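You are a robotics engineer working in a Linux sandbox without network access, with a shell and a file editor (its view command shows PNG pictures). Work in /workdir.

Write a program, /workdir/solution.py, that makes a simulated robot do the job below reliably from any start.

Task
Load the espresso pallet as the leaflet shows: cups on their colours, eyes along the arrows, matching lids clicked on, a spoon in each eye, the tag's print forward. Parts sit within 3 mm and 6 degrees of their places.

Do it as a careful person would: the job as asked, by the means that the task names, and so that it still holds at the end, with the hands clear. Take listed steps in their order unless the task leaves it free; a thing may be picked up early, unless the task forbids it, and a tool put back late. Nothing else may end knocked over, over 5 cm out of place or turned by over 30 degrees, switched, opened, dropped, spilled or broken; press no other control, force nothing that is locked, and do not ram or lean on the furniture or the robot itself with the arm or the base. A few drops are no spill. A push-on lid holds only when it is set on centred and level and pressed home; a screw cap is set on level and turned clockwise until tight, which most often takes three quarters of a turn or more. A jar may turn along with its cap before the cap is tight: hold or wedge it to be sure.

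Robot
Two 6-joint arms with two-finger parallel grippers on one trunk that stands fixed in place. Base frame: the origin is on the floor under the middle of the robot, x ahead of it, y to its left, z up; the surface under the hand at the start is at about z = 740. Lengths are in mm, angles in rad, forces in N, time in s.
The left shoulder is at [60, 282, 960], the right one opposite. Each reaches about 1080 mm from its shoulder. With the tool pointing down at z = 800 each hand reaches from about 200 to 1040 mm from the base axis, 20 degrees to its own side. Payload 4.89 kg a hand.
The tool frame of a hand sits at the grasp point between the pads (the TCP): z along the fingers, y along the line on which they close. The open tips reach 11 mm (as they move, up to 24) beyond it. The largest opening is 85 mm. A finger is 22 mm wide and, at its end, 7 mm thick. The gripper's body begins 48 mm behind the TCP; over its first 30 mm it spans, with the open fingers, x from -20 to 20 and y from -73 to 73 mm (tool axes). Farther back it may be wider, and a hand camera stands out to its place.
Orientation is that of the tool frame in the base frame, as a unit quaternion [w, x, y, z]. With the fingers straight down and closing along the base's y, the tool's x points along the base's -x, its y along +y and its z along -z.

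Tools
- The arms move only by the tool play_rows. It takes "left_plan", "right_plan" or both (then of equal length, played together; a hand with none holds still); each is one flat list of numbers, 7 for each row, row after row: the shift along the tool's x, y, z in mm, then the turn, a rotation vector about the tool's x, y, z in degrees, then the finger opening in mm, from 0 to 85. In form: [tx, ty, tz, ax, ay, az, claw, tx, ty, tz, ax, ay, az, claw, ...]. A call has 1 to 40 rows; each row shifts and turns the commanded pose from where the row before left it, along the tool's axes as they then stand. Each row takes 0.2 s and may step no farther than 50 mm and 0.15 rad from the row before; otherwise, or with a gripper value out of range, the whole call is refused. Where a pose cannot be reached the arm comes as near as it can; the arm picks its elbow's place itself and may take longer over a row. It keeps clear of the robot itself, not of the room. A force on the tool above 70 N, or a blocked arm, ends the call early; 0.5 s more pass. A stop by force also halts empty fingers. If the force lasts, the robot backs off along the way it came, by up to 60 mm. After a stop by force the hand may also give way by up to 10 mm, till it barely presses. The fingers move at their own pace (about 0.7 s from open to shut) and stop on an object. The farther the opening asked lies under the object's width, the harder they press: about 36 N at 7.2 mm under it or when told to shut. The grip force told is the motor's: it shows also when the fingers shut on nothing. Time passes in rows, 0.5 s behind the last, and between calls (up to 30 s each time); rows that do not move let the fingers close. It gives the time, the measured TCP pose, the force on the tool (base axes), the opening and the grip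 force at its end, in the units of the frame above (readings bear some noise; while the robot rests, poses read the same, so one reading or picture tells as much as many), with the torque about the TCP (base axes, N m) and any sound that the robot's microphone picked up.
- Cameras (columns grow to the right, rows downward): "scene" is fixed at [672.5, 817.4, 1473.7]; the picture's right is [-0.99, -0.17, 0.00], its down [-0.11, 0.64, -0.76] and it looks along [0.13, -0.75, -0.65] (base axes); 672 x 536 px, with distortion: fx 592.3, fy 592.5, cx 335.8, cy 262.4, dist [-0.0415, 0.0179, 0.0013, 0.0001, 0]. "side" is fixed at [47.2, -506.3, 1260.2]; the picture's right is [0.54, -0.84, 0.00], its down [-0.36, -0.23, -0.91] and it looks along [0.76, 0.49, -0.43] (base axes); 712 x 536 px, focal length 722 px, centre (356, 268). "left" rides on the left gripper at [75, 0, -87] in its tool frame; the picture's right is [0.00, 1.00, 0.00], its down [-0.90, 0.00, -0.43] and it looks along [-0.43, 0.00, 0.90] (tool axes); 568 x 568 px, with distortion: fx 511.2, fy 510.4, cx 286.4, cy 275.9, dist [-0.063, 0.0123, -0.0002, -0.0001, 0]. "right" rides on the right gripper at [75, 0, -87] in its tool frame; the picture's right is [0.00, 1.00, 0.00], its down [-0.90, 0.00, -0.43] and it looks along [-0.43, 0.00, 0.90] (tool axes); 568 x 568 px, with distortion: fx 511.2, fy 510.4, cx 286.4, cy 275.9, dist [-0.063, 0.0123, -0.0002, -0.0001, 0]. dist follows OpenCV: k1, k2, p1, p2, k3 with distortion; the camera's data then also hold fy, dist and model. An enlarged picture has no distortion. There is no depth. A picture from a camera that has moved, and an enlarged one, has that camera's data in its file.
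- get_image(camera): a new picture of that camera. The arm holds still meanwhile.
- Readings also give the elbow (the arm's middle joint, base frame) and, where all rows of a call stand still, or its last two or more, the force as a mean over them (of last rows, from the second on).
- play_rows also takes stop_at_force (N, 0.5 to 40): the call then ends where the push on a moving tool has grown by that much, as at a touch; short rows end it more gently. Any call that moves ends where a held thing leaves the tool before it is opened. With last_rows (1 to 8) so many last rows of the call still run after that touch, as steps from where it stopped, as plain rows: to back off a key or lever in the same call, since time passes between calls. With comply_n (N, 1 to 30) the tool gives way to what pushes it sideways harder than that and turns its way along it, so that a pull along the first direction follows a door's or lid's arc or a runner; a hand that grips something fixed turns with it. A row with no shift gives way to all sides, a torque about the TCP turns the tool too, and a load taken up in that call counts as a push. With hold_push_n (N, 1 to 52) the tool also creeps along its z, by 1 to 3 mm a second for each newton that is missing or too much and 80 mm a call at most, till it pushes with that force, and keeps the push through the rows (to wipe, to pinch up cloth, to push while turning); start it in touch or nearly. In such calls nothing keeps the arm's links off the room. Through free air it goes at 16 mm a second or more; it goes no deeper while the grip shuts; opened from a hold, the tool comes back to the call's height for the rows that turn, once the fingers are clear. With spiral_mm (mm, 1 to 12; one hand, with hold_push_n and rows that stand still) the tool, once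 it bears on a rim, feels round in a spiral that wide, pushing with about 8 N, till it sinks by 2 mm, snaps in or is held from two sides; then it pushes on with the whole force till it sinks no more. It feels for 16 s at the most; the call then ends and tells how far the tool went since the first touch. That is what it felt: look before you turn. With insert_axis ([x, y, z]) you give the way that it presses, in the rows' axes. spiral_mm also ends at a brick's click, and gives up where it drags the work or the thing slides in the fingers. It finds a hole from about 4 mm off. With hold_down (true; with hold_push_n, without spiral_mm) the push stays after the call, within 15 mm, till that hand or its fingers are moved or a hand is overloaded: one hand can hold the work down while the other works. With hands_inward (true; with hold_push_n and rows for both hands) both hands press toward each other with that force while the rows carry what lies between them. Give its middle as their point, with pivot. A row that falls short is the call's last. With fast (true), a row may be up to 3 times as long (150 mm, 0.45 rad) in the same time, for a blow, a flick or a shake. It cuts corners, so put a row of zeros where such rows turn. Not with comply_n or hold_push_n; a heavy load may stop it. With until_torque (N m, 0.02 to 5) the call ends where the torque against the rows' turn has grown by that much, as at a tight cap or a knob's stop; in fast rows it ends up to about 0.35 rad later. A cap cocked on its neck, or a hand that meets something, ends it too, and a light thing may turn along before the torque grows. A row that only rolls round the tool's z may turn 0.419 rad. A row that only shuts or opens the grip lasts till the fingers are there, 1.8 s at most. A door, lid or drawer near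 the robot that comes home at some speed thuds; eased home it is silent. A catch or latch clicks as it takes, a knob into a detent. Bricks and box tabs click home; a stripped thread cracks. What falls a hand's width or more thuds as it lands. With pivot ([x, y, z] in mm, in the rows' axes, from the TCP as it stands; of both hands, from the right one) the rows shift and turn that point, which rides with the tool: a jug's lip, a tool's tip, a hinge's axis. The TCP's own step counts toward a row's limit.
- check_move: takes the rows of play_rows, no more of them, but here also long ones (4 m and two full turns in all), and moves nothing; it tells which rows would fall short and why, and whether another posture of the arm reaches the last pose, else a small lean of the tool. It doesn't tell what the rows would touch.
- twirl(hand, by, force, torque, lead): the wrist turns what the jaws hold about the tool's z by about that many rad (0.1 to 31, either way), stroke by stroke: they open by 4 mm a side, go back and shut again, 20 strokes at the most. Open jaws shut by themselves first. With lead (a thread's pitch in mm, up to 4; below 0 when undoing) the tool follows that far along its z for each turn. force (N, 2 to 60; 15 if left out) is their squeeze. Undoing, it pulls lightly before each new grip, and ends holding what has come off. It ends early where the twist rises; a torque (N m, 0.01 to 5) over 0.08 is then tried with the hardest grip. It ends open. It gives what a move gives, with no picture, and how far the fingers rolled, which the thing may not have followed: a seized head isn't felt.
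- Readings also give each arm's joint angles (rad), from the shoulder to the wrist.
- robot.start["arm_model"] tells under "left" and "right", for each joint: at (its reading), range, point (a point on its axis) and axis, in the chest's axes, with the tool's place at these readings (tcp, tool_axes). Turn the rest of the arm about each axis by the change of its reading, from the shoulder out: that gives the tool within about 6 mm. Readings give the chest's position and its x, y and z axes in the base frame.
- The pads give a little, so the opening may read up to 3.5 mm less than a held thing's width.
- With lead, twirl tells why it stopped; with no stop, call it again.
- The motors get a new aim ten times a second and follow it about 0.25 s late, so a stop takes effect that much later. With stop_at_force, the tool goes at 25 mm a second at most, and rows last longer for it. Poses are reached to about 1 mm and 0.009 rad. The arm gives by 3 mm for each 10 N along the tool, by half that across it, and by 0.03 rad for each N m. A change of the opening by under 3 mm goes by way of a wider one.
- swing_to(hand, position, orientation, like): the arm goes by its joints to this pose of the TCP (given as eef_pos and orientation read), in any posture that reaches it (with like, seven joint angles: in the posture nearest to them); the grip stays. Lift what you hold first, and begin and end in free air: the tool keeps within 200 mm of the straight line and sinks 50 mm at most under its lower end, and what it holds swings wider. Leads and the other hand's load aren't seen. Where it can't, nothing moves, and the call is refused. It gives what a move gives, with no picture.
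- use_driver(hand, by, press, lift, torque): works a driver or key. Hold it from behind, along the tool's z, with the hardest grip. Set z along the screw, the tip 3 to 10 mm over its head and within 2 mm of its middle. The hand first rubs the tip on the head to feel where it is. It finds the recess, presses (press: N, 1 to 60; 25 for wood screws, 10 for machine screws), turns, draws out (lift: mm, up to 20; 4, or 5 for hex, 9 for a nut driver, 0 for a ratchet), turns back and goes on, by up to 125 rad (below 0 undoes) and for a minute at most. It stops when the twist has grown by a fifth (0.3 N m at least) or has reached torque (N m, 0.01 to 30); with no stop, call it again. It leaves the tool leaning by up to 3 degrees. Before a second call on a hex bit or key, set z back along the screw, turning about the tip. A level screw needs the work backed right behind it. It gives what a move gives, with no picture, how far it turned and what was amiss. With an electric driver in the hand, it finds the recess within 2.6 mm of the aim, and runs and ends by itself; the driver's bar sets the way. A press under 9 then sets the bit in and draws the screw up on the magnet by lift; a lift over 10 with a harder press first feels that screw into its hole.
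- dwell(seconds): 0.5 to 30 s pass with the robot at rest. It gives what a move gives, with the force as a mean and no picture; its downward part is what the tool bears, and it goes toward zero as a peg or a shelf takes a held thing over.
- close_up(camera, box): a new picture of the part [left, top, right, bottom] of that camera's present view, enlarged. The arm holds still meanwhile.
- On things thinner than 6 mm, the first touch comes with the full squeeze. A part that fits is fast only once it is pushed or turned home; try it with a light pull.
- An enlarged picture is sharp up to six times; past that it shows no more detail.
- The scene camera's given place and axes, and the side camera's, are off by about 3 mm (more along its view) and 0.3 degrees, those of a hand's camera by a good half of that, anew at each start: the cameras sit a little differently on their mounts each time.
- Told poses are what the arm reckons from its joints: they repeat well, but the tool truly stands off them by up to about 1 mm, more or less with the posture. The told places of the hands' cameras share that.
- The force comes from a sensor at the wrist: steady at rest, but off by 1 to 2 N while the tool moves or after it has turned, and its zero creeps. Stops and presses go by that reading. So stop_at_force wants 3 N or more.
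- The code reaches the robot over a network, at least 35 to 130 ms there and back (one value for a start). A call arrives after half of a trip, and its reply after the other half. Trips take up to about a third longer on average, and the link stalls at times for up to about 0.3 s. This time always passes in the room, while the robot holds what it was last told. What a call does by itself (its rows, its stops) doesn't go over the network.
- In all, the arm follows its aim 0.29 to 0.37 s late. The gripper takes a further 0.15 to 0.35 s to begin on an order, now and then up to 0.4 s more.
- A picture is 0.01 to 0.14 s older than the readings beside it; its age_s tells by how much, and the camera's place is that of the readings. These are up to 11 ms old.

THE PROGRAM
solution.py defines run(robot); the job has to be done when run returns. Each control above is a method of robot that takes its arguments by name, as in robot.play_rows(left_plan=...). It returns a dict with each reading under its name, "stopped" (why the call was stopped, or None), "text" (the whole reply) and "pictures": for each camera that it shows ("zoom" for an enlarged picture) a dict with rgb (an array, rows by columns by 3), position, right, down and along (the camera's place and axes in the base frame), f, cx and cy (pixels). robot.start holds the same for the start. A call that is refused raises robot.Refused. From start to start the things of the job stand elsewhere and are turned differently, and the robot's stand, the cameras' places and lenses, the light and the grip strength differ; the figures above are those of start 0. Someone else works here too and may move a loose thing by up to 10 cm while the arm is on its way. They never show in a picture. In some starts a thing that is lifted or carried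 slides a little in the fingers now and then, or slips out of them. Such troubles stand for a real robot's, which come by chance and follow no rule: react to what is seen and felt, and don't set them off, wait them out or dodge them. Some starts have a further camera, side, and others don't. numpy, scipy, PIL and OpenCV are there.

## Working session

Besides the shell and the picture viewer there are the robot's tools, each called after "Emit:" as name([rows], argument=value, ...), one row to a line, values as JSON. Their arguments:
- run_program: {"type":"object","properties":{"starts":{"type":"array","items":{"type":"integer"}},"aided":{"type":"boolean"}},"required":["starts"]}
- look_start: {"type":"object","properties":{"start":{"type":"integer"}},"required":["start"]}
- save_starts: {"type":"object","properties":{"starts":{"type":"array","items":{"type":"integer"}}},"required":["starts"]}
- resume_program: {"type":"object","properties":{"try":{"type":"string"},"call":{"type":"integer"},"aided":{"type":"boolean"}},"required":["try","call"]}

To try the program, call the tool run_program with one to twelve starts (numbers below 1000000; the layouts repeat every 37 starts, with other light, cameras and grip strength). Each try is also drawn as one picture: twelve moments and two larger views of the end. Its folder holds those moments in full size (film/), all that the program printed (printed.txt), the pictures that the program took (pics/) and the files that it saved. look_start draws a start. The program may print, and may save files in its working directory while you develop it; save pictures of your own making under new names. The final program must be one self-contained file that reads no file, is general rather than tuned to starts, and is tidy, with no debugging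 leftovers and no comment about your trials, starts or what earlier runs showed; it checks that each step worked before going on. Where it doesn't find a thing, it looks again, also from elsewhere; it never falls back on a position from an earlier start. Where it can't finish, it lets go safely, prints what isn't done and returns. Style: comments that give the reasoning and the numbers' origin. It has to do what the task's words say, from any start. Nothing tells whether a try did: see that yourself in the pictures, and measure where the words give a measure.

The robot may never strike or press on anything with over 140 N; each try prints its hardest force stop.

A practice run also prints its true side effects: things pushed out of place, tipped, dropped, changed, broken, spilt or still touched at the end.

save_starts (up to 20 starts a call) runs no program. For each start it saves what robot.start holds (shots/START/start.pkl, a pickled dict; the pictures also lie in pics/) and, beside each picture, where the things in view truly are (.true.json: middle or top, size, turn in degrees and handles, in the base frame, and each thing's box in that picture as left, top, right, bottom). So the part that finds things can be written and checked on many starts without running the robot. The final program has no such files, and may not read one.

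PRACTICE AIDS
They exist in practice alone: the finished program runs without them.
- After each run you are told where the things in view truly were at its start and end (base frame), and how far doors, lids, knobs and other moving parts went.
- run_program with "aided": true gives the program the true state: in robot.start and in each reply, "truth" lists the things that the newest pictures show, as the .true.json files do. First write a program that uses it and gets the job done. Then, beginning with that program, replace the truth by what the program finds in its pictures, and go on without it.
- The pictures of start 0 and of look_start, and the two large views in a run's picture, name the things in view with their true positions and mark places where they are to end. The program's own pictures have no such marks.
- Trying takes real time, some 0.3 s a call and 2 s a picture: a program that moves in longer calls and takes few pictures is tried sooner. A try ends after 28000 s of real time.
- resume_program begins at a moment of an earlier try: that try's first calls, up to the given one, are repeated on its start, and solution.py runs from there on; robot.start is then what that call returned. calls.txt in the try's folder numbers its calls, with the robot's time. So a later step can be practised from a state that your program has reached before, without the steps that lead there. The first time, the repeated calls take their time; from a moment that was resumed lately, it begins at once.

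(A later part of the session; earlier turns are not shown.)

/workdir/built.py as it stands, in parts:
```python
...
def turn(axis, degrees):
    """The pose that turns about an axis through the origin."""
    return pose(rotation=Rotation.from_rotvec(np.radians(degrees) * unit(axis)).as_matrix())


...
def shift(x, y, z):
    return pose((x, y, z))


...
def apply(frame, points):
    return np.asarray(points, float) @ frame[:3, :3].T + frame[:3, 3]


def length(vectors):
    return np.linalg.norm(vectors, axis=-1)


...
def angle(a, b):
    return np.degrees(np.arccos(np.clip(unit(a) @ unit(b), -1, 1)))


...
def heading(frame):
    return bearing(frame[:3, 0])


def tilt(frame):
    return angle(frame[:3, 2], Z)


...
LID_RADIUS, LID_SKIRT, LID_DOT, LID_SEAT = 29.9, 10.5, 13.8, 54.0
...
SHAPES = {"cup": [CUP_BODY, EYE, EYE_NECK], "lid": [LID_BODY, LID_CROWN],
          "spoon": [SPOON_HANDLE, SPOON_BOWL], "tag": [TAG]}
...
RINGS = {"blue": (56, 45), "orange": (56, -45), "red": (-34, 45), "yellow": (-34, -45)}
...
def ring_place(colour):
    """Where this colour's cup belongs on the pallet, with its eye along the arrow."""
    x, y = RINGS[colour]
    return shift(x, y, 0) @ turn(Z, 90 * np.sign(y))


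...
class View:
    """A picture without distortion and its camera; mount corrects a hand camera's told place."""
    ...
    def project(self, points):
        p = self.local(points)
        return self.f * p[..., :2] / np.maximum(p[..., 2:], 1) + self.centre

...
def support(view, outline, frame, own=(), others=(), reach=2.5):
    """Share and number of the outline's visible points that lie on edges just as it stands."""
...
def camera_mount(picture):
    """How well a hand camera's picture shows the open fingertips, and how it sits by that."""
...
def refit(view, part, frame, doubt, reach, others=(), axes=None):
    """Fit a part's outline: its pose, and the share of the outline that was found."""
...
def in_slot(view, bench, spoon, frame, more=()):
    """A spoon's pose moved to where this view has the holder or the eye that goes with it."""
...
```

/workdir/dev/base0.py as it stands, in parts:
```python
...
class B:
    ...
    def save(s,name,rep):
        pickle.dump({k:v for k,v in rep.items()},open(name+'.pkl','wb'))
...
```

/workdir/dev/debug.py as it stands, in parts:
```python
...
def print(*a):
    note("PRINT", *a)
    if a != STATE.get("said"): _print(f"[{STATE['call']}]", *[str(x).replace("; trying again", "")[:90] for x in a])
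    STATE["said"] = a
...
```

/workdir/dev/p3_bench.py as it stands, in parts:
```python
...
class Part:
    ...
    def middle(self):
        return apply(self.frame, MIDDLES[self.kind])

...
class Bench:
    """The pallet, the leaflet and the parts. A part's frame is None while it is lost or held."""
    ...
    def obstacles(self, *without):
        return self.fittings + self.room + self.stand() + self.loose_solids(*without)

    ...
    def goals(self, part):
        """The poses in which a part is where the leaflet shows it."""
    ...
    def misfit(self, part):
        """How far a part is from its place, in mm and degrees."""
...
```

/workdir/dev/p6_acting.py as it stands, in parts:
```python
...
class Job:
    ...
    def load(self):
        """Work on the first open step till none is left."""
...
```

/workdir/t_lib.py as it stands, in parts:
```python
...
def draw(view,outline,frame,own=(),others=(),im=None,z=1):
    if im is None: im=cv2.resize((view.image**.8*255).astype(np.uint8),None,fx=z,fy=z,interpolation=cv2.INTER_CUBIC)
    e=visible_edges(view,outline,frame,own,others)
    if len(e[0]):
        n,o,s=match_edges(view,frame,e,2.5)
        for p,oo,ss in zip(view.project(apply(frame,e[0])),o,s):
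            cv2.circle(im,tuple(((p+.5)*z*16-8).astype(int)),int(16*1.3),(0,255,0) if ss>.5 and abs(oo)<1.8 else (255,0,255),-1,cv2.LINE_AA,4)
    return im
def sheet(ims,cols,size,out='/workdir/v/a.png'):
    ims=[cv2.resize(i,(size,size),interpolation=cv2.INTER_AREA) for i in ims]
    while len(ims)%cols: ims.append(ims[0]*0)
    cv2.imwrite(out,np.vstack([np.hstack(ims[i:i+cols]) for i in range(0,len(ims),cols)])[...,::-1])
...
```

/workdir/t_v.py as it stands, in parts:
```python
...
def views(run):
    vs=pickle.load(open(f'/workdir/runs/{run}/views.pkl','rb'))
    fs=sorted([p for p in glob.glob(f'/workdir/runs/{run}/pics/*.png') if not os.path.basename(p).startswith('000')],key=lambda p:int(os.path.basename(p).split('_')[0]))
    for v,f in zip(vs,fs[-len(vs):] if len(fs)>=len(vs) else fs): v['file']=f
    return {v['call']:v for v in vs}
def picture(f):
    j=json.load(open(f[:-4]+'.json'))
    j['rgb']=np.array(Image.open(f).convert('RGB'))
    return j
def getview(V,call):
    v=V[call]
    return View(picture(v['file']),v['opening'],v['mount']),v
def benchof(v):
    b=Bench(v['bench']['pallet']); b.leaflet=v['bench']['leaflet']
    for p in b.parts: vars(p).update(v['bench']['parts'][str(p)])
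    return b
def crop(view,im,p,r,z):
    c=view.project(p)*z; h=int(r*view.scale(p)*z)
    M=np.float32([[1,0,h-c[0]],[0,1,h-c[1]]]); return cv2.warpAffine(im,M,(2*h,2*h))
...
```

```bash
cd /workdir && sed -n 2120,2507p solution.py
```

```text
        closing = tip_depth(grip.width) - tip_depth(grip.opening)
        if arm.lower(raised(tool, -4 - closing), 3, slowly=7) > 8:
            raise Setback("the fingers met something")
        # Tips that hit so low an edge at full speed may ride up on it.
        arm.play([raised(arm.aim, closing - 1)], grip.width + 3)
        arm.set_claw(0)
        # A spoon that lies on its edge is less than half as wide.
        on_edge = part.kind == "spoon" and 0.8 < arm.width() < 0.5 * grip.width
        tool = squared(inv(part.frame) @ arm.measured(), where.point, Y if on_edge else where.axis)
        width = round(arm.width()) if on_edge else grip.width
        self.lift(arm, part, grip._replace(tool=tool, width=width), bench.way_out(part))

    def hand_over(self, giver):
        """Pass a part to the other hand, which takes it by its top as it would take it standing."""
        part, taker = giver.part, self.other(giver)
        self.measure_hold(giver.look(), giver)
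        plan = plan_meeting(self.bench, part, giver.hand, giver.grip)
        if plan is None or self.bench.wariness(giver.side, plan[0]):
            return self.set_aside(giver)
        tool, grip = plan
        self.approach(giver, tool, 0)
        held = giver.measured() @ inv(giver.grip.tool)
        self.travel(taker, backed(held @ grip.tool, STAND_OFF), grip.opening, meet=True)
        try:
            taker.play([backed(held @ grip.tool, 45)], step=25)
            view = taker.look(apply(held, MIDDLES[part.kind]), 100)
            frame, share = see_offered(view, part, giver.measured(), giver.grip)
            giver.grip = giver.grip._replace(tool=inv(frame) @ giver.measured())
            grip = min(GRIPS[part.kind],
                       key=lambda other: rotation_angle(inv(view.tool) @ frame @ other.tool))
            if share < 0.4 or not hands_clear(giver.grip, grip):
                raise Setback("it isn't held out as it seemed")
            taker.reach(backed(frame @ grip.tool, 30))
            if taker.play([taker.lag() @ frame @ grip.tool], step=4, stop_at_force=5):
                raise Setback("the other hand met something")
            taker.set_claw(0)
            taker.part, taker.grip = part, grip
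            if not taker.holds():
                taker.part = None
                raise Setback("the other hand missed it")
            giver.part = None
        finally:
            empty = taker if giver.part else giver
            empty.set_claw(empty.grip.opening if empty is giver else grip.opening)
            empty.play([backed(empty.aim, STAND_OFF)], step=20)

    def measure_hold(self, view, arm):
        """See how the part really sits between the fingers. The pads centre it across them."""
        part, held = arm.part, view.tool @ inv(arm.grip.tool)
        doubt = {"cup": [3, 0.6, 2, 2, 5, 2], "lid": [3, 0.4, 2, 1, 4, 1],
                 "spoon": [0.1, 0.3, 0, 0.7, 0, 0], "tag": [1.5, 0.3, 1.5, 0.7, 3, 2]}[part.kind]
        if abs(arm.grip.tool[2, 2]) < 0.7 and part.kind in FALLEN:
            doubt = [3, 0.3, 2, 2, 3, 1]
        frame, share = refit(view, part, held, doubt, 3.5, axes=view.tool)
        if share < 0.6:
            # It may have slid: search farther.
            doubt = np.multiply(doubt, [3, 1, 4, 1, 3, 1])
            slid = refit(view, part, held, doubt, 10, axes=view.tool)
            frame, share = slid if slid[1] > share + 0.08 else (frame, share)
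        if part.kind == "cup":
            turned, seen = turn_to_eye(view, frame, ())
            if seen:
                frame, part.eye_seen = turned, True
        arm.grip = arm.grip._replace(tool=inv(frame) @ view.tool)
        return part.solids(frame)

    def aim_at(self, view, part, move, held):
        """A move's end as this view has it. It shows the part too, so its errors cancel."""
        bench = self.bench
        if part.kind == "spoon":
            return raised(in_slot(view, bench, part, move.end, held), move.final * DROP["spoon"])
        if not move.final:
            return move.end
        if part.kind == "lid":
            cup = bench.cups[part.colour]
            others = bench.obstacles(cup) + held
            frame, share, count = fit(view, cup_outline(cup.colour), cup.frame,
                                      [1.5, 1.5, 0, 0, 0, 0], 3, own=SHAPES["cup"], others=others)
            # A leaning hand's lid may hide the whole cup; then the pallet has to do.
            if count > 25 and share > 0.4:
                turned, seen = turn_to_eye(view, frame, others, range(-30, 31, 3))
                if seen and abs(heading(inv(bench.goals(cup)[0]) @ turned)) > 5:
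                    cup.frame = turned
                    raise Setback("its cup has been turned")
                return frame @ inv(cup.frame) @ move.end
            if count > 60 and share < 0.25:
                cup.lose()
                raise Setback("its cup isn't in its place")
        return fit_pallet(view, bench, bench.loose_solids() + held) @ inv(bench.pallet) @ move.end

    def carry(self, arm, move):
        """Bring the held part over the end of its move. Gives that end as it is seen from there."""
        part = arm.part
        self.approach(arm, move.end @ arm.grip.tool, HOVER - 10)
        view = arm.look()
        end = self.aim_at(view, part, move, self.measure_hold(view, arm))
        tool = end @ arm.grip.tool
        _, _, elbow, _, _, roll = posture(arm.side, tool)
        if (rotation_angle(inv(arm.aim) @ tool) > 0.2 or elbow < 0.2 or abs(roll) > 3.03
                or np.isinf(crowding(self.bench, part, end, arm.hand, arm.grip,
                                     self.bench.obstacles(part), 2.4))):
            raise Setback("it sits otherwise in the hand than it seemed")
        return end

    def put_down(self, arm, end):
        """Lower a part till it all but stands; pressed down, it would twist as it is let go."""
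        tool = raised(end @ arm.grip.tool, 0.5)
        arm.play([arm.lag() @ raised(tool, 24)])
        left = arm.lower(tool, 4, slowly=4)
        # A lying cup may come to rest early on an eye that is hidden beneath it.
        if left > (5 if tilt(end) < 40 else 22):
            arm.play([raised(tool, HOVER - 10)])
            raise Setback("it met something on its way down")
        if arm.reading["stopped"]:
            arm.play([raised(arm.aim, 1.2)])

    def press_lid(self, arm, end):
        """Set the lid on its cup and press till it clicks, or till it slides in the fingers.

        It rests 2 mm above its seat and clicks at 11 to 16 N; the grip bears 11 to 25 N. If it
        is 1 mm or more off the middle, its skirt lands on the rim, 8 mm up.
        """
        tool = end @ arm.grip.tool
        arm.play([arm.lag() @ raised(tool, 18)])
        arm.snapped = False
        arm.lower(raised(tool, 2), 3, slowly=8)
        zero = arm.wrench()
        for _ in range(16):
            arm.play([raised(arm.aim, -3.5)], step=1.8)
            force, torque = arm.wrench() - zero
            above = arm.measured()[2, 3] - tool[2, 3]
            if arm.snapped or above < -3.5 or (force[2] > 21 and above < 4):
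                arm.part.clicked = arm.snapped
                return arm.ease()
            if force[2] > 21:
                break
            if force[2] > 3 and above > 5:
                # The torque tells on which side it has landed; that is the way to the middle.
                contact = arm.measured()[:3, 3] + 1000 * np.cross(force, torque) / (force @ force)
                way = unit((contact - end[:3, 3])[:2])
                lifted = raised(arm.aim, above + 3 + tool[2, 3] - arm.aim[2, 3])
                arm.play([lifted, shift(*way, 0) @ lifted])
        arm.play([raised(tool, HOVER - 10)], step=10)
        raise Setback("it doesn't go over the rim")

    def touch_up(self, part):
        """Finish a lid that is on its cup or a spoon that is in its eye, once."""
        part.touched = True
        if (plan := plan_touch(self.bench, part)) is None:
            raise Setback("the fingers have no room at it")
        arm, grip = self.arms[plan[0]], plan[1]
        self.approach(arm, part.frame @ grip.tool, HOVER, grip.opening)
        finish = self.press_home if part.kind == "lid" else self.square
        finish(arm, part, grip)
        arm.play([raised(arm.aim, HOVER)], step=15)
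        self.check(arm, part)

    def press_home(self, arm, lid, grip):
        """Press a lid with the shut fingers, which needs no friction."""
        tool, arm.snapped = lid.frame @ grip.tool, False
        arm.lower(raised(tool, 2), 3)
        zero = arm.wrench()[0, 2]
        for _ in range(12):
            if not arm.snapped and arm.wrench()[0, 2] - zero < 28:
                arm.play([raised(arm.aim, -3)], step=1.5)
        # A lid that bears 28 N at the height of its seat was home already.
        seat = self.bench.goals(lid)[0] @ grip.tool
        lid.clicked = arm.snapped or abs(arm.measured()[2, 3] - seat[2, 3]) < 1

    def square(self, arm, spoon, grip):
        """A spoon may twist as it slides into its eye. The flat pads turn it back."""
        seat, = self.bench.goals(spoon)
        flip = 180 * round(heading(inv(seat) @ spoon.frame) / 180)
        spoon.frame = in_slot(arm.look(), self.bench, spoon, seat) @ turn(Z, flip)
        tool = spoon.frame @ grip.tool
        arm.reach(raised(tool, 12))
        if arm.lower(tool, 3, slowly=9) < 1:
            arm.set_claw(0)
            arm.set_claw(grip.opening)

    def insert(self, arm, move, end):
        """Thread a spoon or the tag into its slot, aiming anew from just above the mouth."""
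        part = arm.part
        depth = SLOT.high[2] if part.kind == "tag" else SPOON_HANG - move.final * DROP["spoon"]
        # A cup would tip under a push on its eye; the other slots are firm and may rub a little.
        force = 3 if part.kind == "spoon" and move.final else 7
        # The tag's black edge doesn't show against the slot's mouth, so it is looked at higher up.
        rise = depth + (6 if part.kind == "spoon" else 26)
        # One picture can't tell a slide along the fingers from a slide or a turn across them, so
        # later tries feel to either side.
        for aside in (0, 0, 2.2, -2.2, 4.4, -4.4, 6.6, -6.6):
            above = arm.lag() @ raised(end @ arm.grip.tool, rise)
            arm.play([raised(above, 6), above], step=15)
            view = arm.look(end[:3, 3] + (rise + 6) * Z, 100)
            held = self.measure_hold(view, arm)
            end = self.aim_at(view, part, move, held)
            tool = end @ shift(aside, 0, 0) @ arm.grip.tool
            arm.reach(raised(tool, depth + 3))
            if arm.lower(raised(tool, depth - 5), force, slowly=9) < 1.5:
                if arm.lower(tool, force + 4, slowly=1) < depth / 2:
                    return end
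        if self.bench.wariness(arm.side, move.end @ arm.grip.tool):
            # That was the second time, so it is better gripped anew.
            self.set_aside(arm)
        raise Setback("it doesn't go into its slot")

    def true_up(self, arm):
        """Lid and spoon may turn the light cup. Turn it back by the spoon that is in its eye."""
        bench, spoon = self.bench, arm.part
        for _ in range(3):
            view = arm.look()
            held = spoon.solids(view.tool @ inv(arm.grip.tool))
            cup, seen = see_eye(view, bench, spoon.colour, held)
            place = fit_pallet(view, bench, bench.loose_solids() + held) @ ring_place(spoon.colour)
            off = apply(inv(place) @ cup, EYE_SLOT * X)[1]
            if not seen or abs(off) < 1.2:
                return
            arm.reach(pose(-np.clip(off, -4, 4) * place[:3, 1]) @ arm.measured())

    def release(self, arm, end):
        part, arm.part = arm.part, None
        part.frame = end
        self.bench.tried.clear()
        # Beside a spoon in its eye, the lid leaves the fingers little room.
        arm.set_claw(arm.grip.width + 7 if part.kind == "spoon" else arm.grip.opening)
        arm.play([raised(arm.aim, HOVER)], step=15)

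    def set_aside(self, arm):
        """Put the held part down on a free spot."""
        bench, part = self.bench, arm.part
        attitude = pose(rotation=(arm.aim @ inv(arm.grip.tool))[:3, :3])
        if part.kind in FACES and abs((face := apply(attitude, FACES[part.kind]))[2]) < 0.4:
            # Let go aslant, it falls face up instead of standing on an edge.
            attitude = turn(np.cross(face, Z), 25) @ attitude
        centred = attitude @ inv(pose(MIDDLES[part.kind]))
        ends = [bench.set_down(part.kind, pose(spot) @ turn(Z, yaw) @ centred)
                for spot in bench.free_spots(part) for yaw in range(0, 360, 45)]
        costs = [effort(bench, arm.side, end @ arm.grip.tool) for end in ends]
        if np.isinf(min(costs, default=np.inf)):
            raise Setback("there is no free spot for it")
        end = ends[np.argmin(costs)]
        self.approach(arm, end @ arm.grip.tool, HOVER - 10)
        self.put_down(arm, end)
        self.release(arm, end)
        if part.kind in FALLEN:
            part.lose()

    def advance(self, part):
        """Make one move with a part, to its place or to a stop on the way, and look at it."""
        arm = next((arm for arm in self.arms.values() if arm.part), None)
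        if arm is None:
            self.locate(part)
            if self.in_place(part):
                return
            if part.kind in FALLEN and tilt(part.frame) > 35:
                return self.pick_up(part)
            seated = np.less(self.bench.misfit(part), (5.5, 6) if part.kind == "lid" else (3, 4.5))
            if part.kind in TOUCHES and seated.all() and not part.touched:
                return self.touch_up(part)
            move = self.pick(part)
            arm = self.arms[move.hand]
        elif arm.part is not part:
            return self.set_aside(arm)
        else:
            move = plan_move(self.bench, part, arm.aim @ inv(arm.grip.tool), (arm.hand, arm.grip))
            if move is None:
                return self.hand_over(arm) if part.kind in FALLEN else self.set_aside(arm)
        end = self.carry(arm, move)
        if part.kind in ("spoon", "tag"):
            end = raised(self.insert(arm, move, end), -move.final * DROP.get(part.kind, 0))
            if part.kind == "spoon" and move.final:
                self.true_up(arm)
        elif part.kind == "lid" and move.final:
            self.press_lid(arm, end)
        else:
            self.put_down(arm, end)
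        self.release(arm, end)
        if part.kind == "lid" and tilt(end) > 40:
            # It has tipped over, out of this camera's sight.
            return part.lose()
        self.check(arm, part)

    def in_place(self, part):
        """Whether it was last seen in its place, with a margin on the task's 3 mm and 6 degrees."""
        far, turned = self.bench.misfit(part)
        if part.kind == "cup":
            return far < 2.2 and turned < 3 and part.eye_seen
        if far > 3 or turned > 4.5:
            return False
        if part.kind == "spoon":
            # A close-up gives its twist to about 1 degree; it fits its eye either way round.
            twist = heading(inv(self.bench.goals(part)[0]) @ part.frame)
            return abs((twist + 90) % 180 - 90) < 3 or part.touched
        return part.clicked or part.kind == "tag"

    def recover(self):
        """After a setback: note what has slipped out, and lift the hands clear of the work."""
        for arm in self.arms.values():
            if arm.part and not arm.holds():
                part, arm.part = arm.part, None
                part.last, part.eye_seen = arm.aim[:3, 3] * (1, 1, 0) + PLATE_HEIGHT * Z, False
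                arm.set_claw(arm.grip.opening)
            if arm.aim[2, 3] < PLATE_HEIGHT + 110:
                arm.play([within_reach(arm.side, raised(arm.aim, 40))], step=15)

    def open_steps(self):
        """The parts that aren't in their places, in the leaflet's order."""
        bench = self.bench
        order = [parts[colour] for row in (("blue", "orange"), ("red", "yellow"))
                 for parts in (bench.cups, bench.lids) for colour in row]
        return [part for part in order + bench.spoons + [bench.tag] if not self.in_place(part)]

    def load(self):
        """Work on the first open step till none is left."""
        troubled = False
        while parts := self.open_steps():
            parts[0].tries += 1
            if parts[0].tries > MOST_TRIES:
                raise Setback(f"the {parts[0]} can't be brought to its place")
            try:
                if troubled:
                    self.recover()
                troubled = False
                self.advance(parts[0])
            except Setback as why:
                print(f"{parts[0]}: {why}; trying again")
                troubled = True

    def review(self):
        """Look the loaded pallet over, since a later step may have upset an earlier one."""
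        bench, tag = self.bench, self.bench.tag
        view = self.view_of(tag.middle(), 200, 45)
        # From the front its print is plain to see; its lean was better measured from above.
        if see_tag(view, bench)[1] > 0.42:
            tag.frame = read_tag(view, tag.frame, bench.obstacles(tag))
        else:
            tag.lose()
        unseen = [*bench.lids.values(), *bench.spoons]
        for y, aside in ((60, -30), (-60, 30), (0, 0), (70, 40), (-70, -40)):
            with contextlib.suppress(Setback):
                view = self.view_of(apply(bench.pallet, (-10, y, 45)), 260, 25, aside)
                unseen = [part for part in unseen if refit(
                    view, part, part.frame, [2, 2, 1, 1, 1, 1], 3, bench.obstacles(part))[1] < 0.45]
            if not unseen:
                return
        for part in unseen:
            part.lose()

    def do(self):
        self.find_bench()
        self.search()
        for _ in range(3):
            self.load()
            self.review()
            if not self.open_steps():
                return
        raise Setback("the last look doesn't show everything in its place")

    def let_go(self, arm):
        """Put down what a hand still holds: on a free spot, or else on what is below it."""
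        try:
            self.set_aside(arm)
        except Setback:
            if arm.holds():
                arm.lower(raised(arm.aim, PLATE_HEIGHT + TABLE_TOP - arm.aim[2, 3]), 3)
            arm.part = None
            arm.set_claw(arm.grip.opening)
            arm.play([raised(arm.aim, HOVER)], step=15)

    def withdraw(self):
        """Leave the bench with empty hands, whatever has gone before."""
        with contextlib.suppress(Setback):
            self.recover()
        for arm in self.arms.values():
            with contextlib.suppress(Setback):
                if arm.part:
                    self.let_go(arm)
                self.travel(arm, arm.rest)


def run(robot):
    job = Job(robot)
    try:
        job.do()
    except Setback as why:
        missing = ", ".join(map(str, job.open_steps())) if job.bench else "all parts"
        print(f"Not done: {why}. Still to be loaded: {missing}.")
    job.withdraw()
```

```bash
cd /workdir && ls runs/041_start242/pics/*.png | xargs -n1 basename | tr '\n' ' '; echo; awk '$4!="play_rows"' runs/041_start242/calls.txt | tail -50 | tr '\n' ';'
```

```text
000_left.png 000_right.png 000_scene.png 000_side.png 004_left.png 008_right.png 010_right.png 014_left.png 017_left.png 021_right.png 026_left.png 030_right.png 039_right.png 046_right.png 049_right.png 056_right.png 064_right.png 068_left.png 072_right.png 079_right.png 086_right.png 089_right.png 096_right.png 107_right.png 109_right.png 116_right.png 127_right.png 131_left.png 133_left.png 140_left.png 147_left.png 149_left.png 151_left.png 158_left.png 165_left.png 169_right.png 175_right.png 186_right.png 188_right.png 195_right.png 205_right.png 208_right.png 214_right.png 216_zoom.png 224_zoom.png 226_right.png 232_right.png 235_zoom.png 241_right.png 245_right.png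 249_zoom.png 251_right.png 258_right.png 260_zoom.png 266_right.png 270_right.png 275_zoom.png 277_right.png 283_right.png 285_zoom.png 292_right.png 296_zoom.png 298_right.png 304_right.png 307_zoom.png 313_right.png 317_right.png 321_zoom.png 324_left.png 331_left.png 333_zoom.png 342_left.png 346_right.png 352_right.png 354_zoom.png 363_right.png 366_right.png 368_right.png 370_right.png 
113 236.8 s get_image;119 244.7 s get_image;121 249.2 s get_image;123 254.3 s get_image;129 267.8 s get_image;135 276.0 s get_image;138 289.0 s get_image;144 301.5 s get_image;154 313.5 s get_image;156 317.4 s get_image;162 326.8 s get_image;172 339.0 s get_image;174 346.3 s get_image;180 359.4 s get_image;182 360.5 s close_up;189 370.9 s close_up;191 374.3 s get_image;197 385.4 s get_image;199 386.7 s close_up;205 393.7 s get_image;209 396.5 s get_image;213 401.5 s close_up;215 405.8 s get_image;221 418.7 s get_image;223 420.0 s close_up;229 426.9 s get_image;233 429.7 s get_image;237 434.5 s close_up;239 441.8 s get_image;245 451.2 s get_image;247 452.4 s close_up;253 459.3 s get_image;257 464.1 s close_up;259 468.0 s get_image;265 477.2 s get_image;267 478.5 s close_up;273 485.5 s get_image;277 488.5 s get_image;281 492.8 s close_up;284 503.2 s get_image;290 512.7 s get_image;292 513.9 s close_up;301 523.9 s get_image;304 536.3 s get_image;310 544.4 s get_image;312 545.5 s close_up;321 555.7 s get_image;323 559.7 s get_image;325 562.6 s get_image;327 566.6 s get_image;
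```

```bash
cd /workdir && python - <<'EOF'
from PIL import Image, ImageDraw
d='runs/041_start242/pics/'
n=['208_right','214_right','216_zoom','224_zoom','226_right','232_right','235_zoom','241_right','245_right','249_zoom','275_zoom','296_zoom']
W=400
m=Image.new('RGB',(W*4,W*3))
for i,p in enumerate(n):
    im=Image.open(d+p+'.png').convert('RGB').resize((W,W))
    ImageDraw.Draw(im).text((4,4),p,fill='white')
    m.paste(im,(W*(i%4),W*(i//4)))
m.save('v/s242.png')
EOF
```

```text
(no output)
```

View /workdir/v/s242.png

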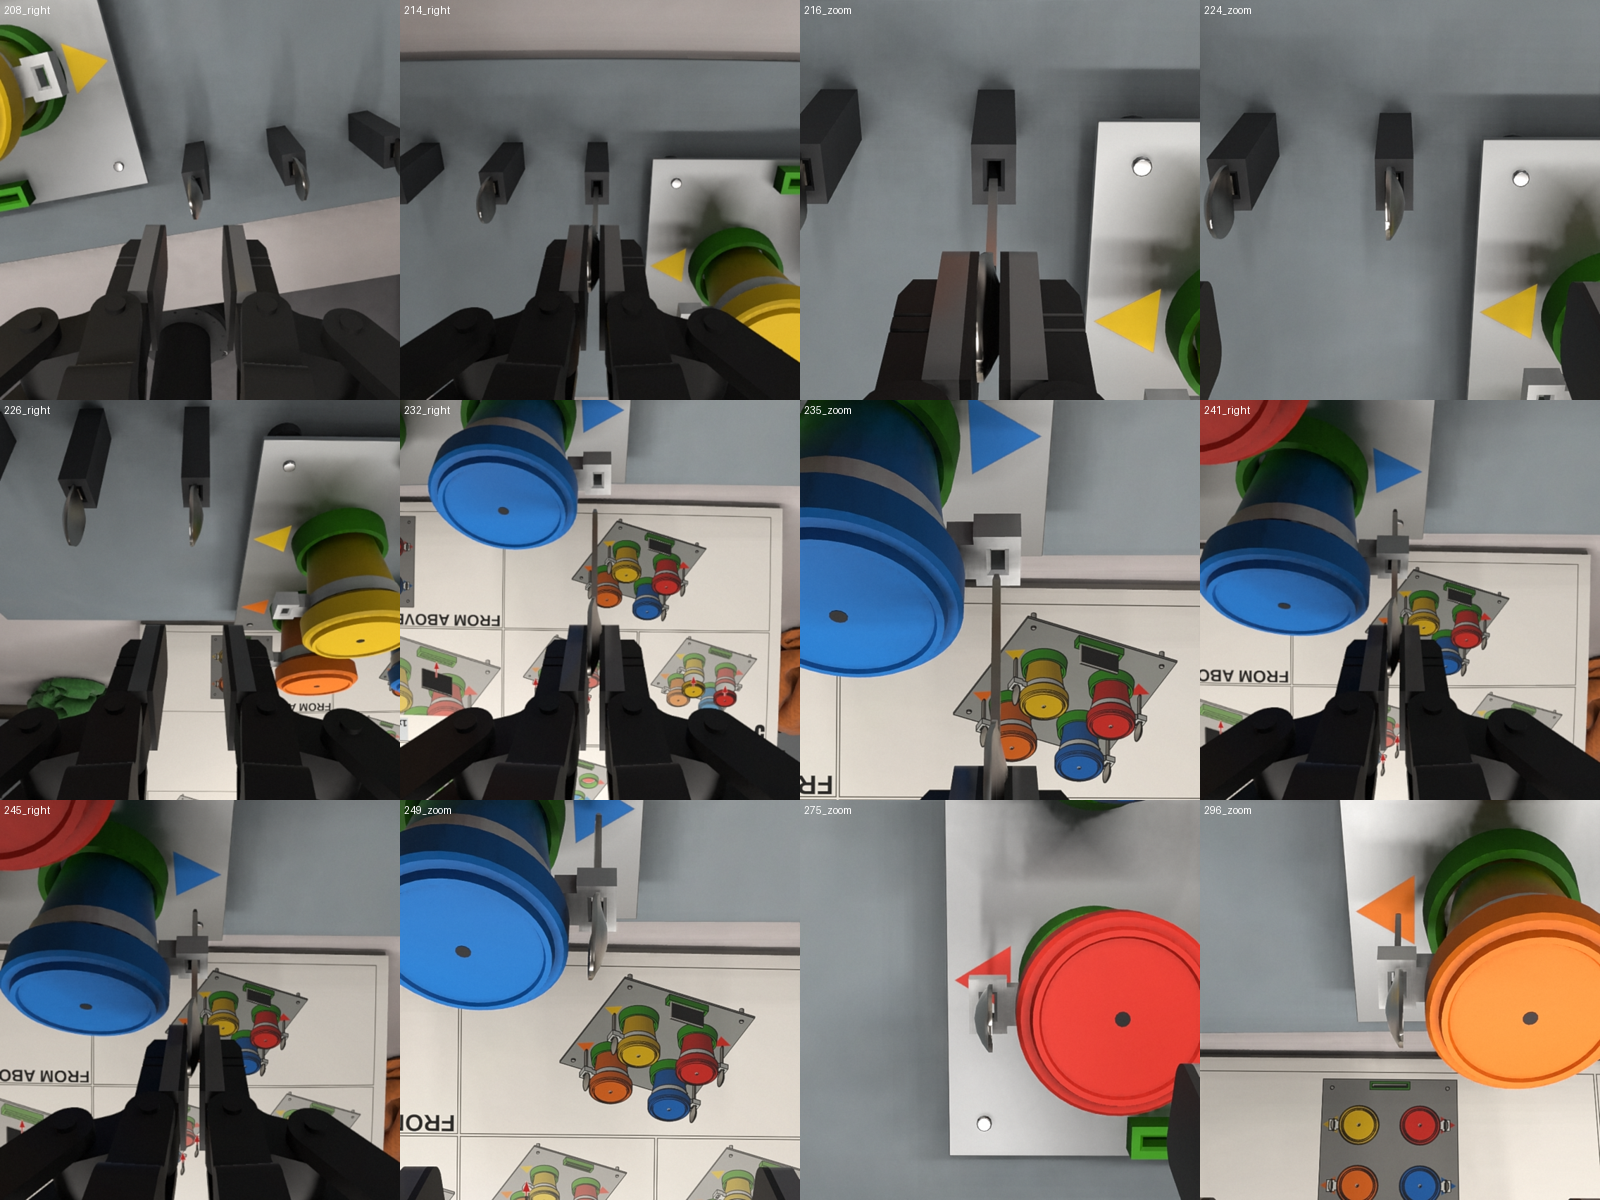

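```bash
cd /workdir && cat runs/041_start242/pics/249_zoom.json; echo; cat t_pic.py | head -30; ls t_*.py | tr '\n' ' '; grep -l "twist" t_*.py
```

```text
{"position": [854.8, 0.2, 949.4], "right": [-0.004, 1.0, 0.0042], "down": [0.4893, -0.0018, 0.8721], "along": [0.8721, 0.0056, -0.4893], "f": 771.1, "cx": 297.9, "cy": 429.0, "age_s": 0.049}
# t_pic.py RUN:call[,call..] ... : sheet of the views taken at or after these calls
from t_v import *
ims=[]
for arg in sys.argv[1:]:
    run,calls=arg.split(':'); V=views(run)
    for c in calls.split(','):
        k=min(x for x in V if x>=int(c)); im=np.array(Image.open(V[k]['file']).convert('RGB'))
        im=cv2.resize(((im/255)**.8*255).astype(np.uint8),(400,400),interpolation=cv2.INTER_AREA)
        cv2.putText(im,f"{run[-3:]}:{k}",(5,20),0,.6,(255,255,0),2); ims.append(im)
sheet(ims,min(4,len(ims)),400)
t_041.py t_114.py t_125.py t_a.py t_b.py t_ba.py t_bc.py t_bl.py t_c.py t_d.py t_dot.py t_drop.py t_e.py t_env.py t_ev.py t_eye.py t_f.py t_fall.py t_fall2.py t_fg.py t_fmc.py t_fs.py t_geo.py t_h.py t_hc.py t_hue.py t_i.py t_k.py t_lay.py t_lib.py t_list.py t_list2.py t_m1.py t_m41.py t_mc.py t_mnt.py t_mont.py t_p.py t_p20.py t_pic.py t_pk.py t_r.py t_r2.py t_res.py t_rt.py t_rt2.py t_rt3.py t_s.py t_sa.py t_slide.py t_sp.py t_sp2.py t_sub.py t_syaw.py t_syaw2.py t_tag.py t_tag2.py t_tag3.py t_tc.py t_tip.py t_tip2.py t_v.py t_w.py t_why.py 
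```

```bash
cd /workdir && cat t_v.py | head -60; echo ------; cat t_syaw2.py
```

```text
from t_lib import *
from PIL import Image
def views(run):
    vs=pickle.load(open(f'/workdir/runs/{run}/views.pkl','rb'))
    fs=sorted([p for p in glob.glob(f'/workdir/runs/{run}/pics/*.png') if not os.path.basename(p).startswith('000')],key=lambda p:int(os.path.basename(p).split('_')[0]))
    for v,f in zip(vs,fs[-len(vs):] if len(fs)>=len(vs) else fs): v['file']=f
    return {v['call']:v for v in vs}
def picture(f):
    j=json.load(open(f[:-4]+'.json'))
    j['rgb']=np.array(Image.open(f).convert('RGB'))
    return j
def getview(V,call):
    v=V[call]
    return View(picture(v['file']),v['opening'],v['mount']),v
def benchof(v):
    b=Bench(v['bench']['pallet']); b.leaflet=v['bench']['leaflet']
    for p in b.parts: vars(p).update(v['bench']['parts'][str(p)])
    return b
def crop(view,im,p,r,z):
    c=view.project(p)*z; h=int(r*view.scale(p)*z)
    M=np.float32([[1,0,h-c[0]],[0,1,h-c[1]]]); return cv2.warpAffine(im,M,(2*h,2*h))
def hiders(view,v,*without):
    if not v['bench']: return []
    b=benchof(v); others=[s for p in b.parts if str(p) not in without for s in p.solids()]
    if v['held']:
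        k=v['held'][0].split()[-1]; others+=[s.at(view.tool@inv(v['held'][1][0])) for s in SHAPES[k]]
    return others
------
from t_v import *
import re
rows=[]
for r in sorted(glob.glob('runs/02*/views.pkl')+glob.glob('runs/03[0-7]*/views.pkl')):
    run=r.split('/')[1]; V=views(run); L=open(f'runs/{run}/log.txt').read().split('\n'); ks=sorted(V)
    for i,l in enumerate(L):
        if 'INSPECT' in l and 'spoon' in l and 'NOT' not in l:
            c=int(l[1:].split()[0]); v=V[c]; b=benchof(v); col=l.split('INSPECT ')[1].split()[0]
            if not v['truth']: continue
            p=V[ks[ks.index(c)-1]]
            if not p['held']: continue
            goal=apply(b.pallet@ring_place(col)@SPOON_SEAT,(0,0,35))
            near=lambda v,n:min([t for t in v['truth'] if t['name']==n],key=lambda t:length(np.array(t['centre'])-goal))
            w=lambda t:(t['yaw']+180)%180-90
            a,z,cup=near(p,'tasting spoon'),near(v,'tasting spoon'),near(v,'espresso cup')
            if length(np.array(z['centre'])-goal)>5: continue
            s=np.sign(RINGS[col][1]); pic=json.load(open(p['file'][:-4]+'.json'))
            tool=View(picture(p['file'])).tool
            F=[x for x in L[max(i-14,0):i] if ' play ' in x][-4]
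            f=[float(x) for x in re.search(r'F \[(.*?)\]',F).group(1).split()]
            rows.append((w(z),w(a),w(cup),180-tilt(tool),a['centre'][0]-cup['centre'][0],s*(a['centre'][1]-cup['centre'][1]),a['centre'][2],z['centre'][0]-cup['centre'][0],s*(z['centre'][1]-cup['centre'][1]),s,run,c,col,p['hand']))
a=np.array([r[:10] for r in rows]); pickle.dump(rows,open('v/sy.pkl','wb'))
print(len(a),'mean',a.mean(0),'sd',a.std(0)); print(np.corrcoef(np.column_stack([np.abs(a[:,0]),a]).T)[:2])
print('after before cup lean | held dx dy z | end dx dy')
for r in rows:
    if abs(r[0])>=3.5: print('%.0f %.0f %.0f %.0f | %.0f %.0f %.0f | %.0f %.0f | %.0f'%r[:10],*r[10:])
```

```bash
cd /workdir && export OMP_NUM_THREADS=1 OPENBLAS_NUM_THREADS=1 && cat t_lib.py | head -20 && cat > t_tw.py <<'EOF'
from t_v import *
rows=[]
for r in sorted(glob.glob('runs/039*/views.pkl')+glob.glob('runs/040*/views.pkl')):
    run=r.split('/')[1]; V=views(run)
    for c,v in V.items():
        if 'zoom' not in v['file'] or v['held'] or not v['truth'] or not v['bench'] or abs(v['opening']-70)>3: continue
        b=benchof(v); view,_=getview(V,c)
        cands=[s for s in b.spoons if s.frame is not None and b.misfit(s)[0]<5]
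        if not cands: continue
        s=min(cands,key=lambda s:length(view.project(s.middle()+15*Z)-view.size/2))
        if length(view.project(s.middle()+15*Z)-view.size/2)>90: continue
        t=min([t for t in v['truth'] if t['name']=='tasting spoon'],key=lambda t:length(np.array(t['centre'])-s.middle()))
        if length(np.array(t['centre'])-s.middle())>5: continue
        w=(t['yaw']+180)%180-90
        others=b.obstacles(s); res=[]
        start=in_slot(view,b,s,s.frame)
        for d in ([0.1,0.3,0.5,0.5,0.2,4],[0.1,0.3,0.5,0.5,0.2,10],[0.3,0.8,0.5,1.5,0.5,10],[0.8,0.8,0.5,1.5,1.5,10]):
            f,sh=refit(view,s,start,d,2,others); res.append((heading(f)+90)%180-90)
        slant=angle(view.eye-s.middle()-15*Z,Z)
        rows.append((w,slant,*res,run,c,s.colour))
pickle.dump(rows,open('v/tw.pkl','wb'))
a=np.array([r[:6] for r in rows]); print(len(a))
for lo,hi in ((0,15),(15,30),(30,45),(45,90)):
    k=(a[:,1]>=lo)&(a[:,1]<hi)
    if k.any():
        e=a[k,2:]-a[k,:1]; print(lo,hi,k.sum(),'true sd %.1f'%a[k,0].std(),'err rms',np.sqrt((e**2).mean(0)).round(2),'max',np.abs(e).max(0).round(1))
for r in rows:
    if abs(r[0])>=3 or abs(r[2]-r[0])>2.2: print('%.0f slant %.0f | %.1f %.1f %.1f %.1f'%r[:6],*r[6:])
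EOF
timeout 500 python t_tw.py
```

```text
import glob,pickle,json,os,sys
src=''.join(open(f).read() for f in sorted(glob.glob('/workdir/dev/p[0-9]_*.py')))
open('/workdir/built.py','w').write(src)
from built import *
np.set_printoptions(precision=2,suppress=True,linewidth=160)
def loadd(run,name,mount=None):
    d=pickle.load(open(f'/workdir/runs/{run}/{name}.pkl','rb')); return View(list(d['pictures'].values())[0],d.get('w',85),mount),d
def draw(view,outline,frame,own=(),others=(),im=None,z=1):
    if im is None: im=cv2.resize((view.image**.8*255).astype(np.uint8),None,fx=z,fy=z,interpolation=cv2.INTER_CUBIC)
    e=visible_edges(view,outline,frame,own,others)
    if len(e[0]):
        n,o,s=match_edges(view,frame,e,2.5)
        for p,oo,ss in zip(view.project(apply(frame,e[0])),o,s):
            cv2.circle(im,tuple(((p+.5)*z*16-8).astype(int)),int(16*1.3),(0,255,0) if ss>.5 and abs(oo)<1.8 else (255,0,255),-1,cv2.LINE_AA,4)
    return im
def sheet(ims,cols,size,out='/workdir/v/a.png'):
    ims=[cv2.resize(i,(size,size),interpolation=cv2.INTER_AREA) for i in ims]
    while len(ims)%cols: ims.append(ims[0]*0)
    cv2.imwrite(out,np.vstack([np.hstack(ims[i:i+cols]) for i in range(0,len(ims),cols)])[...,::-1])
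RUNS=[os.path.basename(r) for r in sorted(glob.glob('/workdir/runs/007_*'))]
143
0 15 6 true sd 1.6 err rms [2.55 2.41 2.46 2.4 ] max [6.2 5.9 6.  5.8]
15 30 129 true sd 1.3 err rms [0.86 1.01 1.02 1.11] max [3.3 4.3 3.4 4.4]
30 45 8 true sd 1.3 err rms [0.59 0.52 0.63 1.07] max [1.3 0.7 0.9 2.4]
4 slant 26 | 5.4 5.8 6.0 7.0 039_start213 186 blue
6 slant 26 | 6.0 6.2 6.3 6.3 039_start215 210 blue
1 slant 16 | 4.3 4.4 4.4 5.4 039_start216 176 blue
1 slant 29 | -1.5 -2.3 -2.4 -2.8 039_start217 250 orange
-3 slant 28 | -3.0 -3.1 -3.1 -3.1 039_start220 253 orange
-3 slant 26 | -1.4 -1.5 -1.6 -1.5 039_start222 276 orange
-4 slant 22 | -3.9 -4.0 -4.0 -4.0 040_start226 229 yellow
-3 slant 31 | -2.8 -2.8 -3.2 -3.3 040_start227 215 blue
-3 slant 13 | 3.2 2.9 3.0 2.8 040_start229 215 blue
-3 slant 22 | -3.0 -3.0 -3.1 -3.1 040_start229 259 red
-3 slant 19 | -3.8 -3.8 -4.0 -4.0 040_start230 335 red
-3 slant 8 | -2.6 -2.6 -2.9 -2.9 040_start232 218 blue
-3 slant 16 | -2.8 -2.9 -2.9 -3.3 040_start232 238 red
```

```bash
cd /workdir && export OMP_NUM_THREADS=1 OPENBLAS_NUM_THREADS=1 && cat > t_tw2.py <<'EOF'
from t_v import *
d='runs/041_start242/pics/'
best=max((camera_mount(picture(f)) for f in [d+'000_right.png',d+'008_right.png',d+'010_right.png']),key=lambda r:r[0]); print(best[0]); mount=best[1]
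b=Bench(shift(915,-85,768))
for c in RINGS:
    b.cups[c].frame=b.pallet@ring_place(c); b.cups[c].eye_seen=True; b.lids[c].frame=b.cups[c].frame@shift(0,0,LID_SEAT); b.lids[c].clicked=True
ims=[]
for s,name in ((b.spoons[0],'249_zoom'),(b.spoons[1],'275_zoom'),(b.spoons[2],'296_zoom'),(b.spoons[3],'321_zoom')):
    s.frame=b.goals(s)[0]
    view=View(picture(d+name+'.png'),70,mount); others=b.obstacles(s)
    start=in_slot(view,b,s,s.frame); print(name,'slant',angle(view.eye-s.middle()-15*Z,Z),'start',start[:3,3],heading(start))
    for dd in ([0.1,0.3,0.5,0.5,0.2,4],[0.1,0.3,0.5,0.5,0.2,10],[0.3,0.8,0.5,1.5,0.5,10],[0.8,0.8,0.5,1.5,1.5,10]):
        f,sh=refit(view,s,start,dd,2,others); print('  ',dd,round((heading(f)+90)%180-90,1),round(sh,2),apply(f,(0,0,35)),round(tilt(f),1))
        if dd[0]==0.1 and dd[-1]==4: ims.append(crop(view,draw(view,spoon_outline,f,SHAPES['spoon'][:1],others,z=3),s.middle()+5*Z,45,3))
sheet(ims,4,400)
EOF
python t_tw2.py
```

```text
0.9677419066429138
249_zoom slant 42.28634419963001 start [972.06   0.2  773.88] 179.8604793956237
   [0.1, 0.3, 0.5, 0.5, 0.2, 4] 2.4 0.85 [972.06   0.48 808.73] 0.5
   [0.1, 0.3, 0.5, 0.5, 0.2, 10] 2.4 0.85 [972.06   0.48 808.74] 0.5
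   [0.3, 0.8, 0.5, 1.5, 0.5, 10] 2.5 0.84 [972.02   0.49 808.82] 0.6
   [0.8, 0.8, 0.5, 1.5, 1.5, 10] 2.2 0.88 [972.28   0.48 808.89] 1.5
275_zoom slant 12.883139927310792 start [881.11  -0.74 773.66] -179.68802100676865
   [0.1, 0.3, 0.5, 0.5, 0.2, 4] 0.1 0.69 [881.09   0.03 808.79] 0.6
   [0.1, 0.3, 0.5, 0.5, 0.2, 10] 0.1 0.69 [881.09   0.02 808.79] 0.7
   [0.3, 0.8, 0.5, 1.5, 0.5, 10] 0.2 0.81 [880.64   0.13 808.89] 0.4
   [0.8, 0.8, 0.5, 1.5, 1.5, 10] 0.2 0.81 [880.55   0.13 808.69] 0.4
296_zoom slant 32.98853601501734 start [ 971.57 -165.75  773.93] -0.34323345750912254
   [0.1, 0.3, 0.5, 0.5, 0.2, 4] -1.6 0.81 [ 971.57 -166.02  809.01] 0.5
   [0.1, 0.3, 0.5, 0.5, 0.2, 10] -1.6 0.79 [ 971.57 -166.02  809.02] 0.5
   [0.3, 0.8, 0.5, 1.5, 0.5, 10] -1.2 0.9 [ 971.69 -166.06  809.18] 0.6
   [0.8, 0.8, 0.5, 1.5, 1.5, 10] -0.8 0.94 [ 972.34 -166.13  809.14] 1.0
321_zoom slant 22.30006122647165 start [ 881.73 -166.35  774.06] 0.10099034867228013
   [0.1, 0.3, 0.5, 0.5, 0.2, 4] 0.0 0.91 [ 881.71 -166.03  808.75] 0.9
   [0.1, 0.3, 0.5, 0.5, 0.2, 10] 0.0 0.93 [ 881.71 -166.04  808.75] 0.9
   [0.3, 0.8, 0.5, 1.5, 0.5, 10] -0.1 0.91 [ 881.55 -166.01  808.79] 1.1
   [0.8, 0.8, 0.5, 1.5, 1.5, 10] 0.0 0.93 [ 881.4  -166.01  808.99] 1.3
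```

View /workdir/v/a.png

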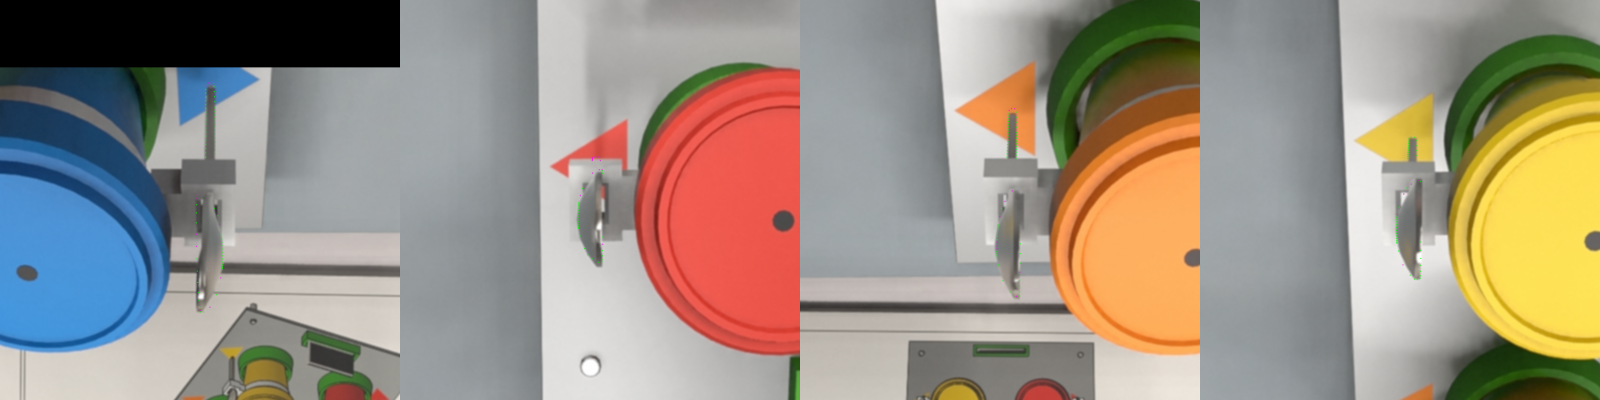

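```bash
cd /workdir && export OMP_NUM_THREADS=1 OPENBLAS_NUM_THREADS=1 && cat > t_tw3.py <<'EOF'
from t_v import *
def cases():
    d='runs/041_start242/pics/'
    mount=max((camera_mount(picture(f)) for f in [d+'000_right.png',d+'008_right.png',d+'010_right.png']),key=lambda r:r[0])[1]
    b=Bench(shift(915,-85,768))
    for c in RINGS:
        b.cups[c].frame=b.pallet@ring_place(c); b.cups[c].eye_seen=True; b.lids[c].frame=b.cups[c].frame@shift(0,0,LID_SEAT); b.lids[c].clicked=True
    s=b.spoons[0]; s.frame=b.goals(s)[0]
    yield View(picture(d+'249_zoom.png'),70,mount),b,s,-5,'041_start242',249
    for r in pickle.load(open('v/tw.pkl','rb')):
        run,c,col=r[6:]; V=views(run); view,v=getview(V,c); b=benchof(v)
        yield view,b,[s for s in b.spoons if s.colour==col][0],r[0],run,c
if __name__=='__main__':
  ims=[]
  for view,b,s,w,run,c in cases():
    if (run[-3:],c) not in (('242',249),('229',215),('216',176),('217',250),('215',210),('222',276)): continue
    others=b.obstacles(s); start=in_slot(view,b,s,s.frame); seat=b.goals(s)[0]
    print(run,c,'true',w,'seat',round((heading(seat)+90)%180-90,1))
    for t in (-9,-6,-3,0,3,6,9):
        f,sh=refit(view,s,start@turn(Z,t),[0.1,0.3,0.5,0.5,0.2,4],2,others)
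        g,sg=refit(view,s,start@turn(Z,t),[0.1,0.5,0.5,1,0.2,0],1.5,others)
        print('   from',t,'->',round((heading(f)+90)%180-90,1),round(sh,2),'| locked',round(sg,2),round(support(view,spoon_outline,g,SHAPES['spoon'][:1],others,1.5)[0],2))
        if t==0: ims.append(crop(view,draw(view,spoon_outline,f,SHAPES['spoon'][:1],others,z=4),s.middle()+15*Z,22,4))
  sheet(ims,3,520)
EOF
python t_tw3.py
```

```text
041_start242 249 true -5 seat 0.0
   from -9 -> -4.9 0.89 | locked 0.62 0.49
   from -6 -> -4.8 0.89 | locked 0.88 0.77
   from -3 -> -4.5 0.87 | locked 0.87 0.8
   from 0 -> 2.4 0.85 | locked 0.79 0.75
   from 3 -> 2.4 0.86 | locked 0.83 0.75
   from 6 -> 2.5 0.85 | locked 0.77 0.54
   from 9 -> 2.7 0.86 | locked 0.52 0.49
039_start215 210 true 6.0 seat 0.2
   from -9 -> 3.6 0.87 | locked 0.61 0.56
   from -6 -> 5.9 0.81 | locked 0.64 0.61
   from -3 -> 6.0 0.8 | locked 0.72 0.6
   from 0 -> 6.0 0.8 | locked 0.8 0.75
   from 3 -> 6.1 0.8 | locked 0.83 0.7
   from 6 -> 6.2 0.8 | locked 0.8 0.71
   from 9 -> 6.2 0.81 | locked 0.76 0.62
039_start216 176 true 1.0 seat 0.2
   from -9 -> -4.8 0.62 | locked 0.63 0.52
   from -6 -> -4.6 0.68 | locked 0.6 0.49
   from -3 -> -0.1 0.7 | locked 0.66 0.55
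   from 0 -> 4.3 0.78 | locked 0.72 0.6
   from 3 -> 4.4 0.76 | locked 0.74 0.6
   from 6 -> 4.5 0.77 | locked 0.72 0.65
   from 9 -> 4.4 0.7 | locked 0.66 0.62
039_start217 250 true 1.0 seat 0.6
   from -9 -> -2.5 0.84 | locked 0.58 0.51
   from -6 -> -2.4 0.84 | locked 0.8 0.69
   from -3 -> -2.3 0.84 | locked 0.84 0.82
   from 0 -> -1.5 0.85 | locked 0.84 0.78
   from 3 -> 1.8 0.83 | locked 0.87 0.7
   from 6 -> 1.9 0.83 | locked 0.64 0.45
   from 9 -> 2.0 0.84 | locked 0.61 0.5
039_start222 276 true -3.0 seat -0.6
   from -9 -> -1.6 0.79 | locked 0.7 0.6
   from -6 -> -1.6 0.8 | locked 0.77 0.69
   from -3 -> -1.5 0.8 | locked 0.82 0.71
   from 0 -> -1.4 0.8 | locked 0.86 0.8
   from 3 -> -0.8 0.9 | locked 0.75 0.61
   from 6 -> -0.6 0.86 | locked 0.68 0.6
   from 9 -> -0.5 0.86 | locked 0.62 0.56
040_start229 215 true -3.0 seat -0.4
   from -9 -> -3.3 0.95 | locked 0.84 0.69
   from -6 -> -3.2 0.95 | locked 0.98 0.82
   from -3 -> -3.1 0.95 | locked 0.84 0.68
   from 0 -> 3.2 0.9 | locked 0.84 0.7
   from 3 -> 3.9 0.88 | locked 0.67 0.59
   from 6 -> 4.1 0.88 | locked 0.53 0.39
   from 9 -> 5.3 0.76 | locked 0.36 0.26
```

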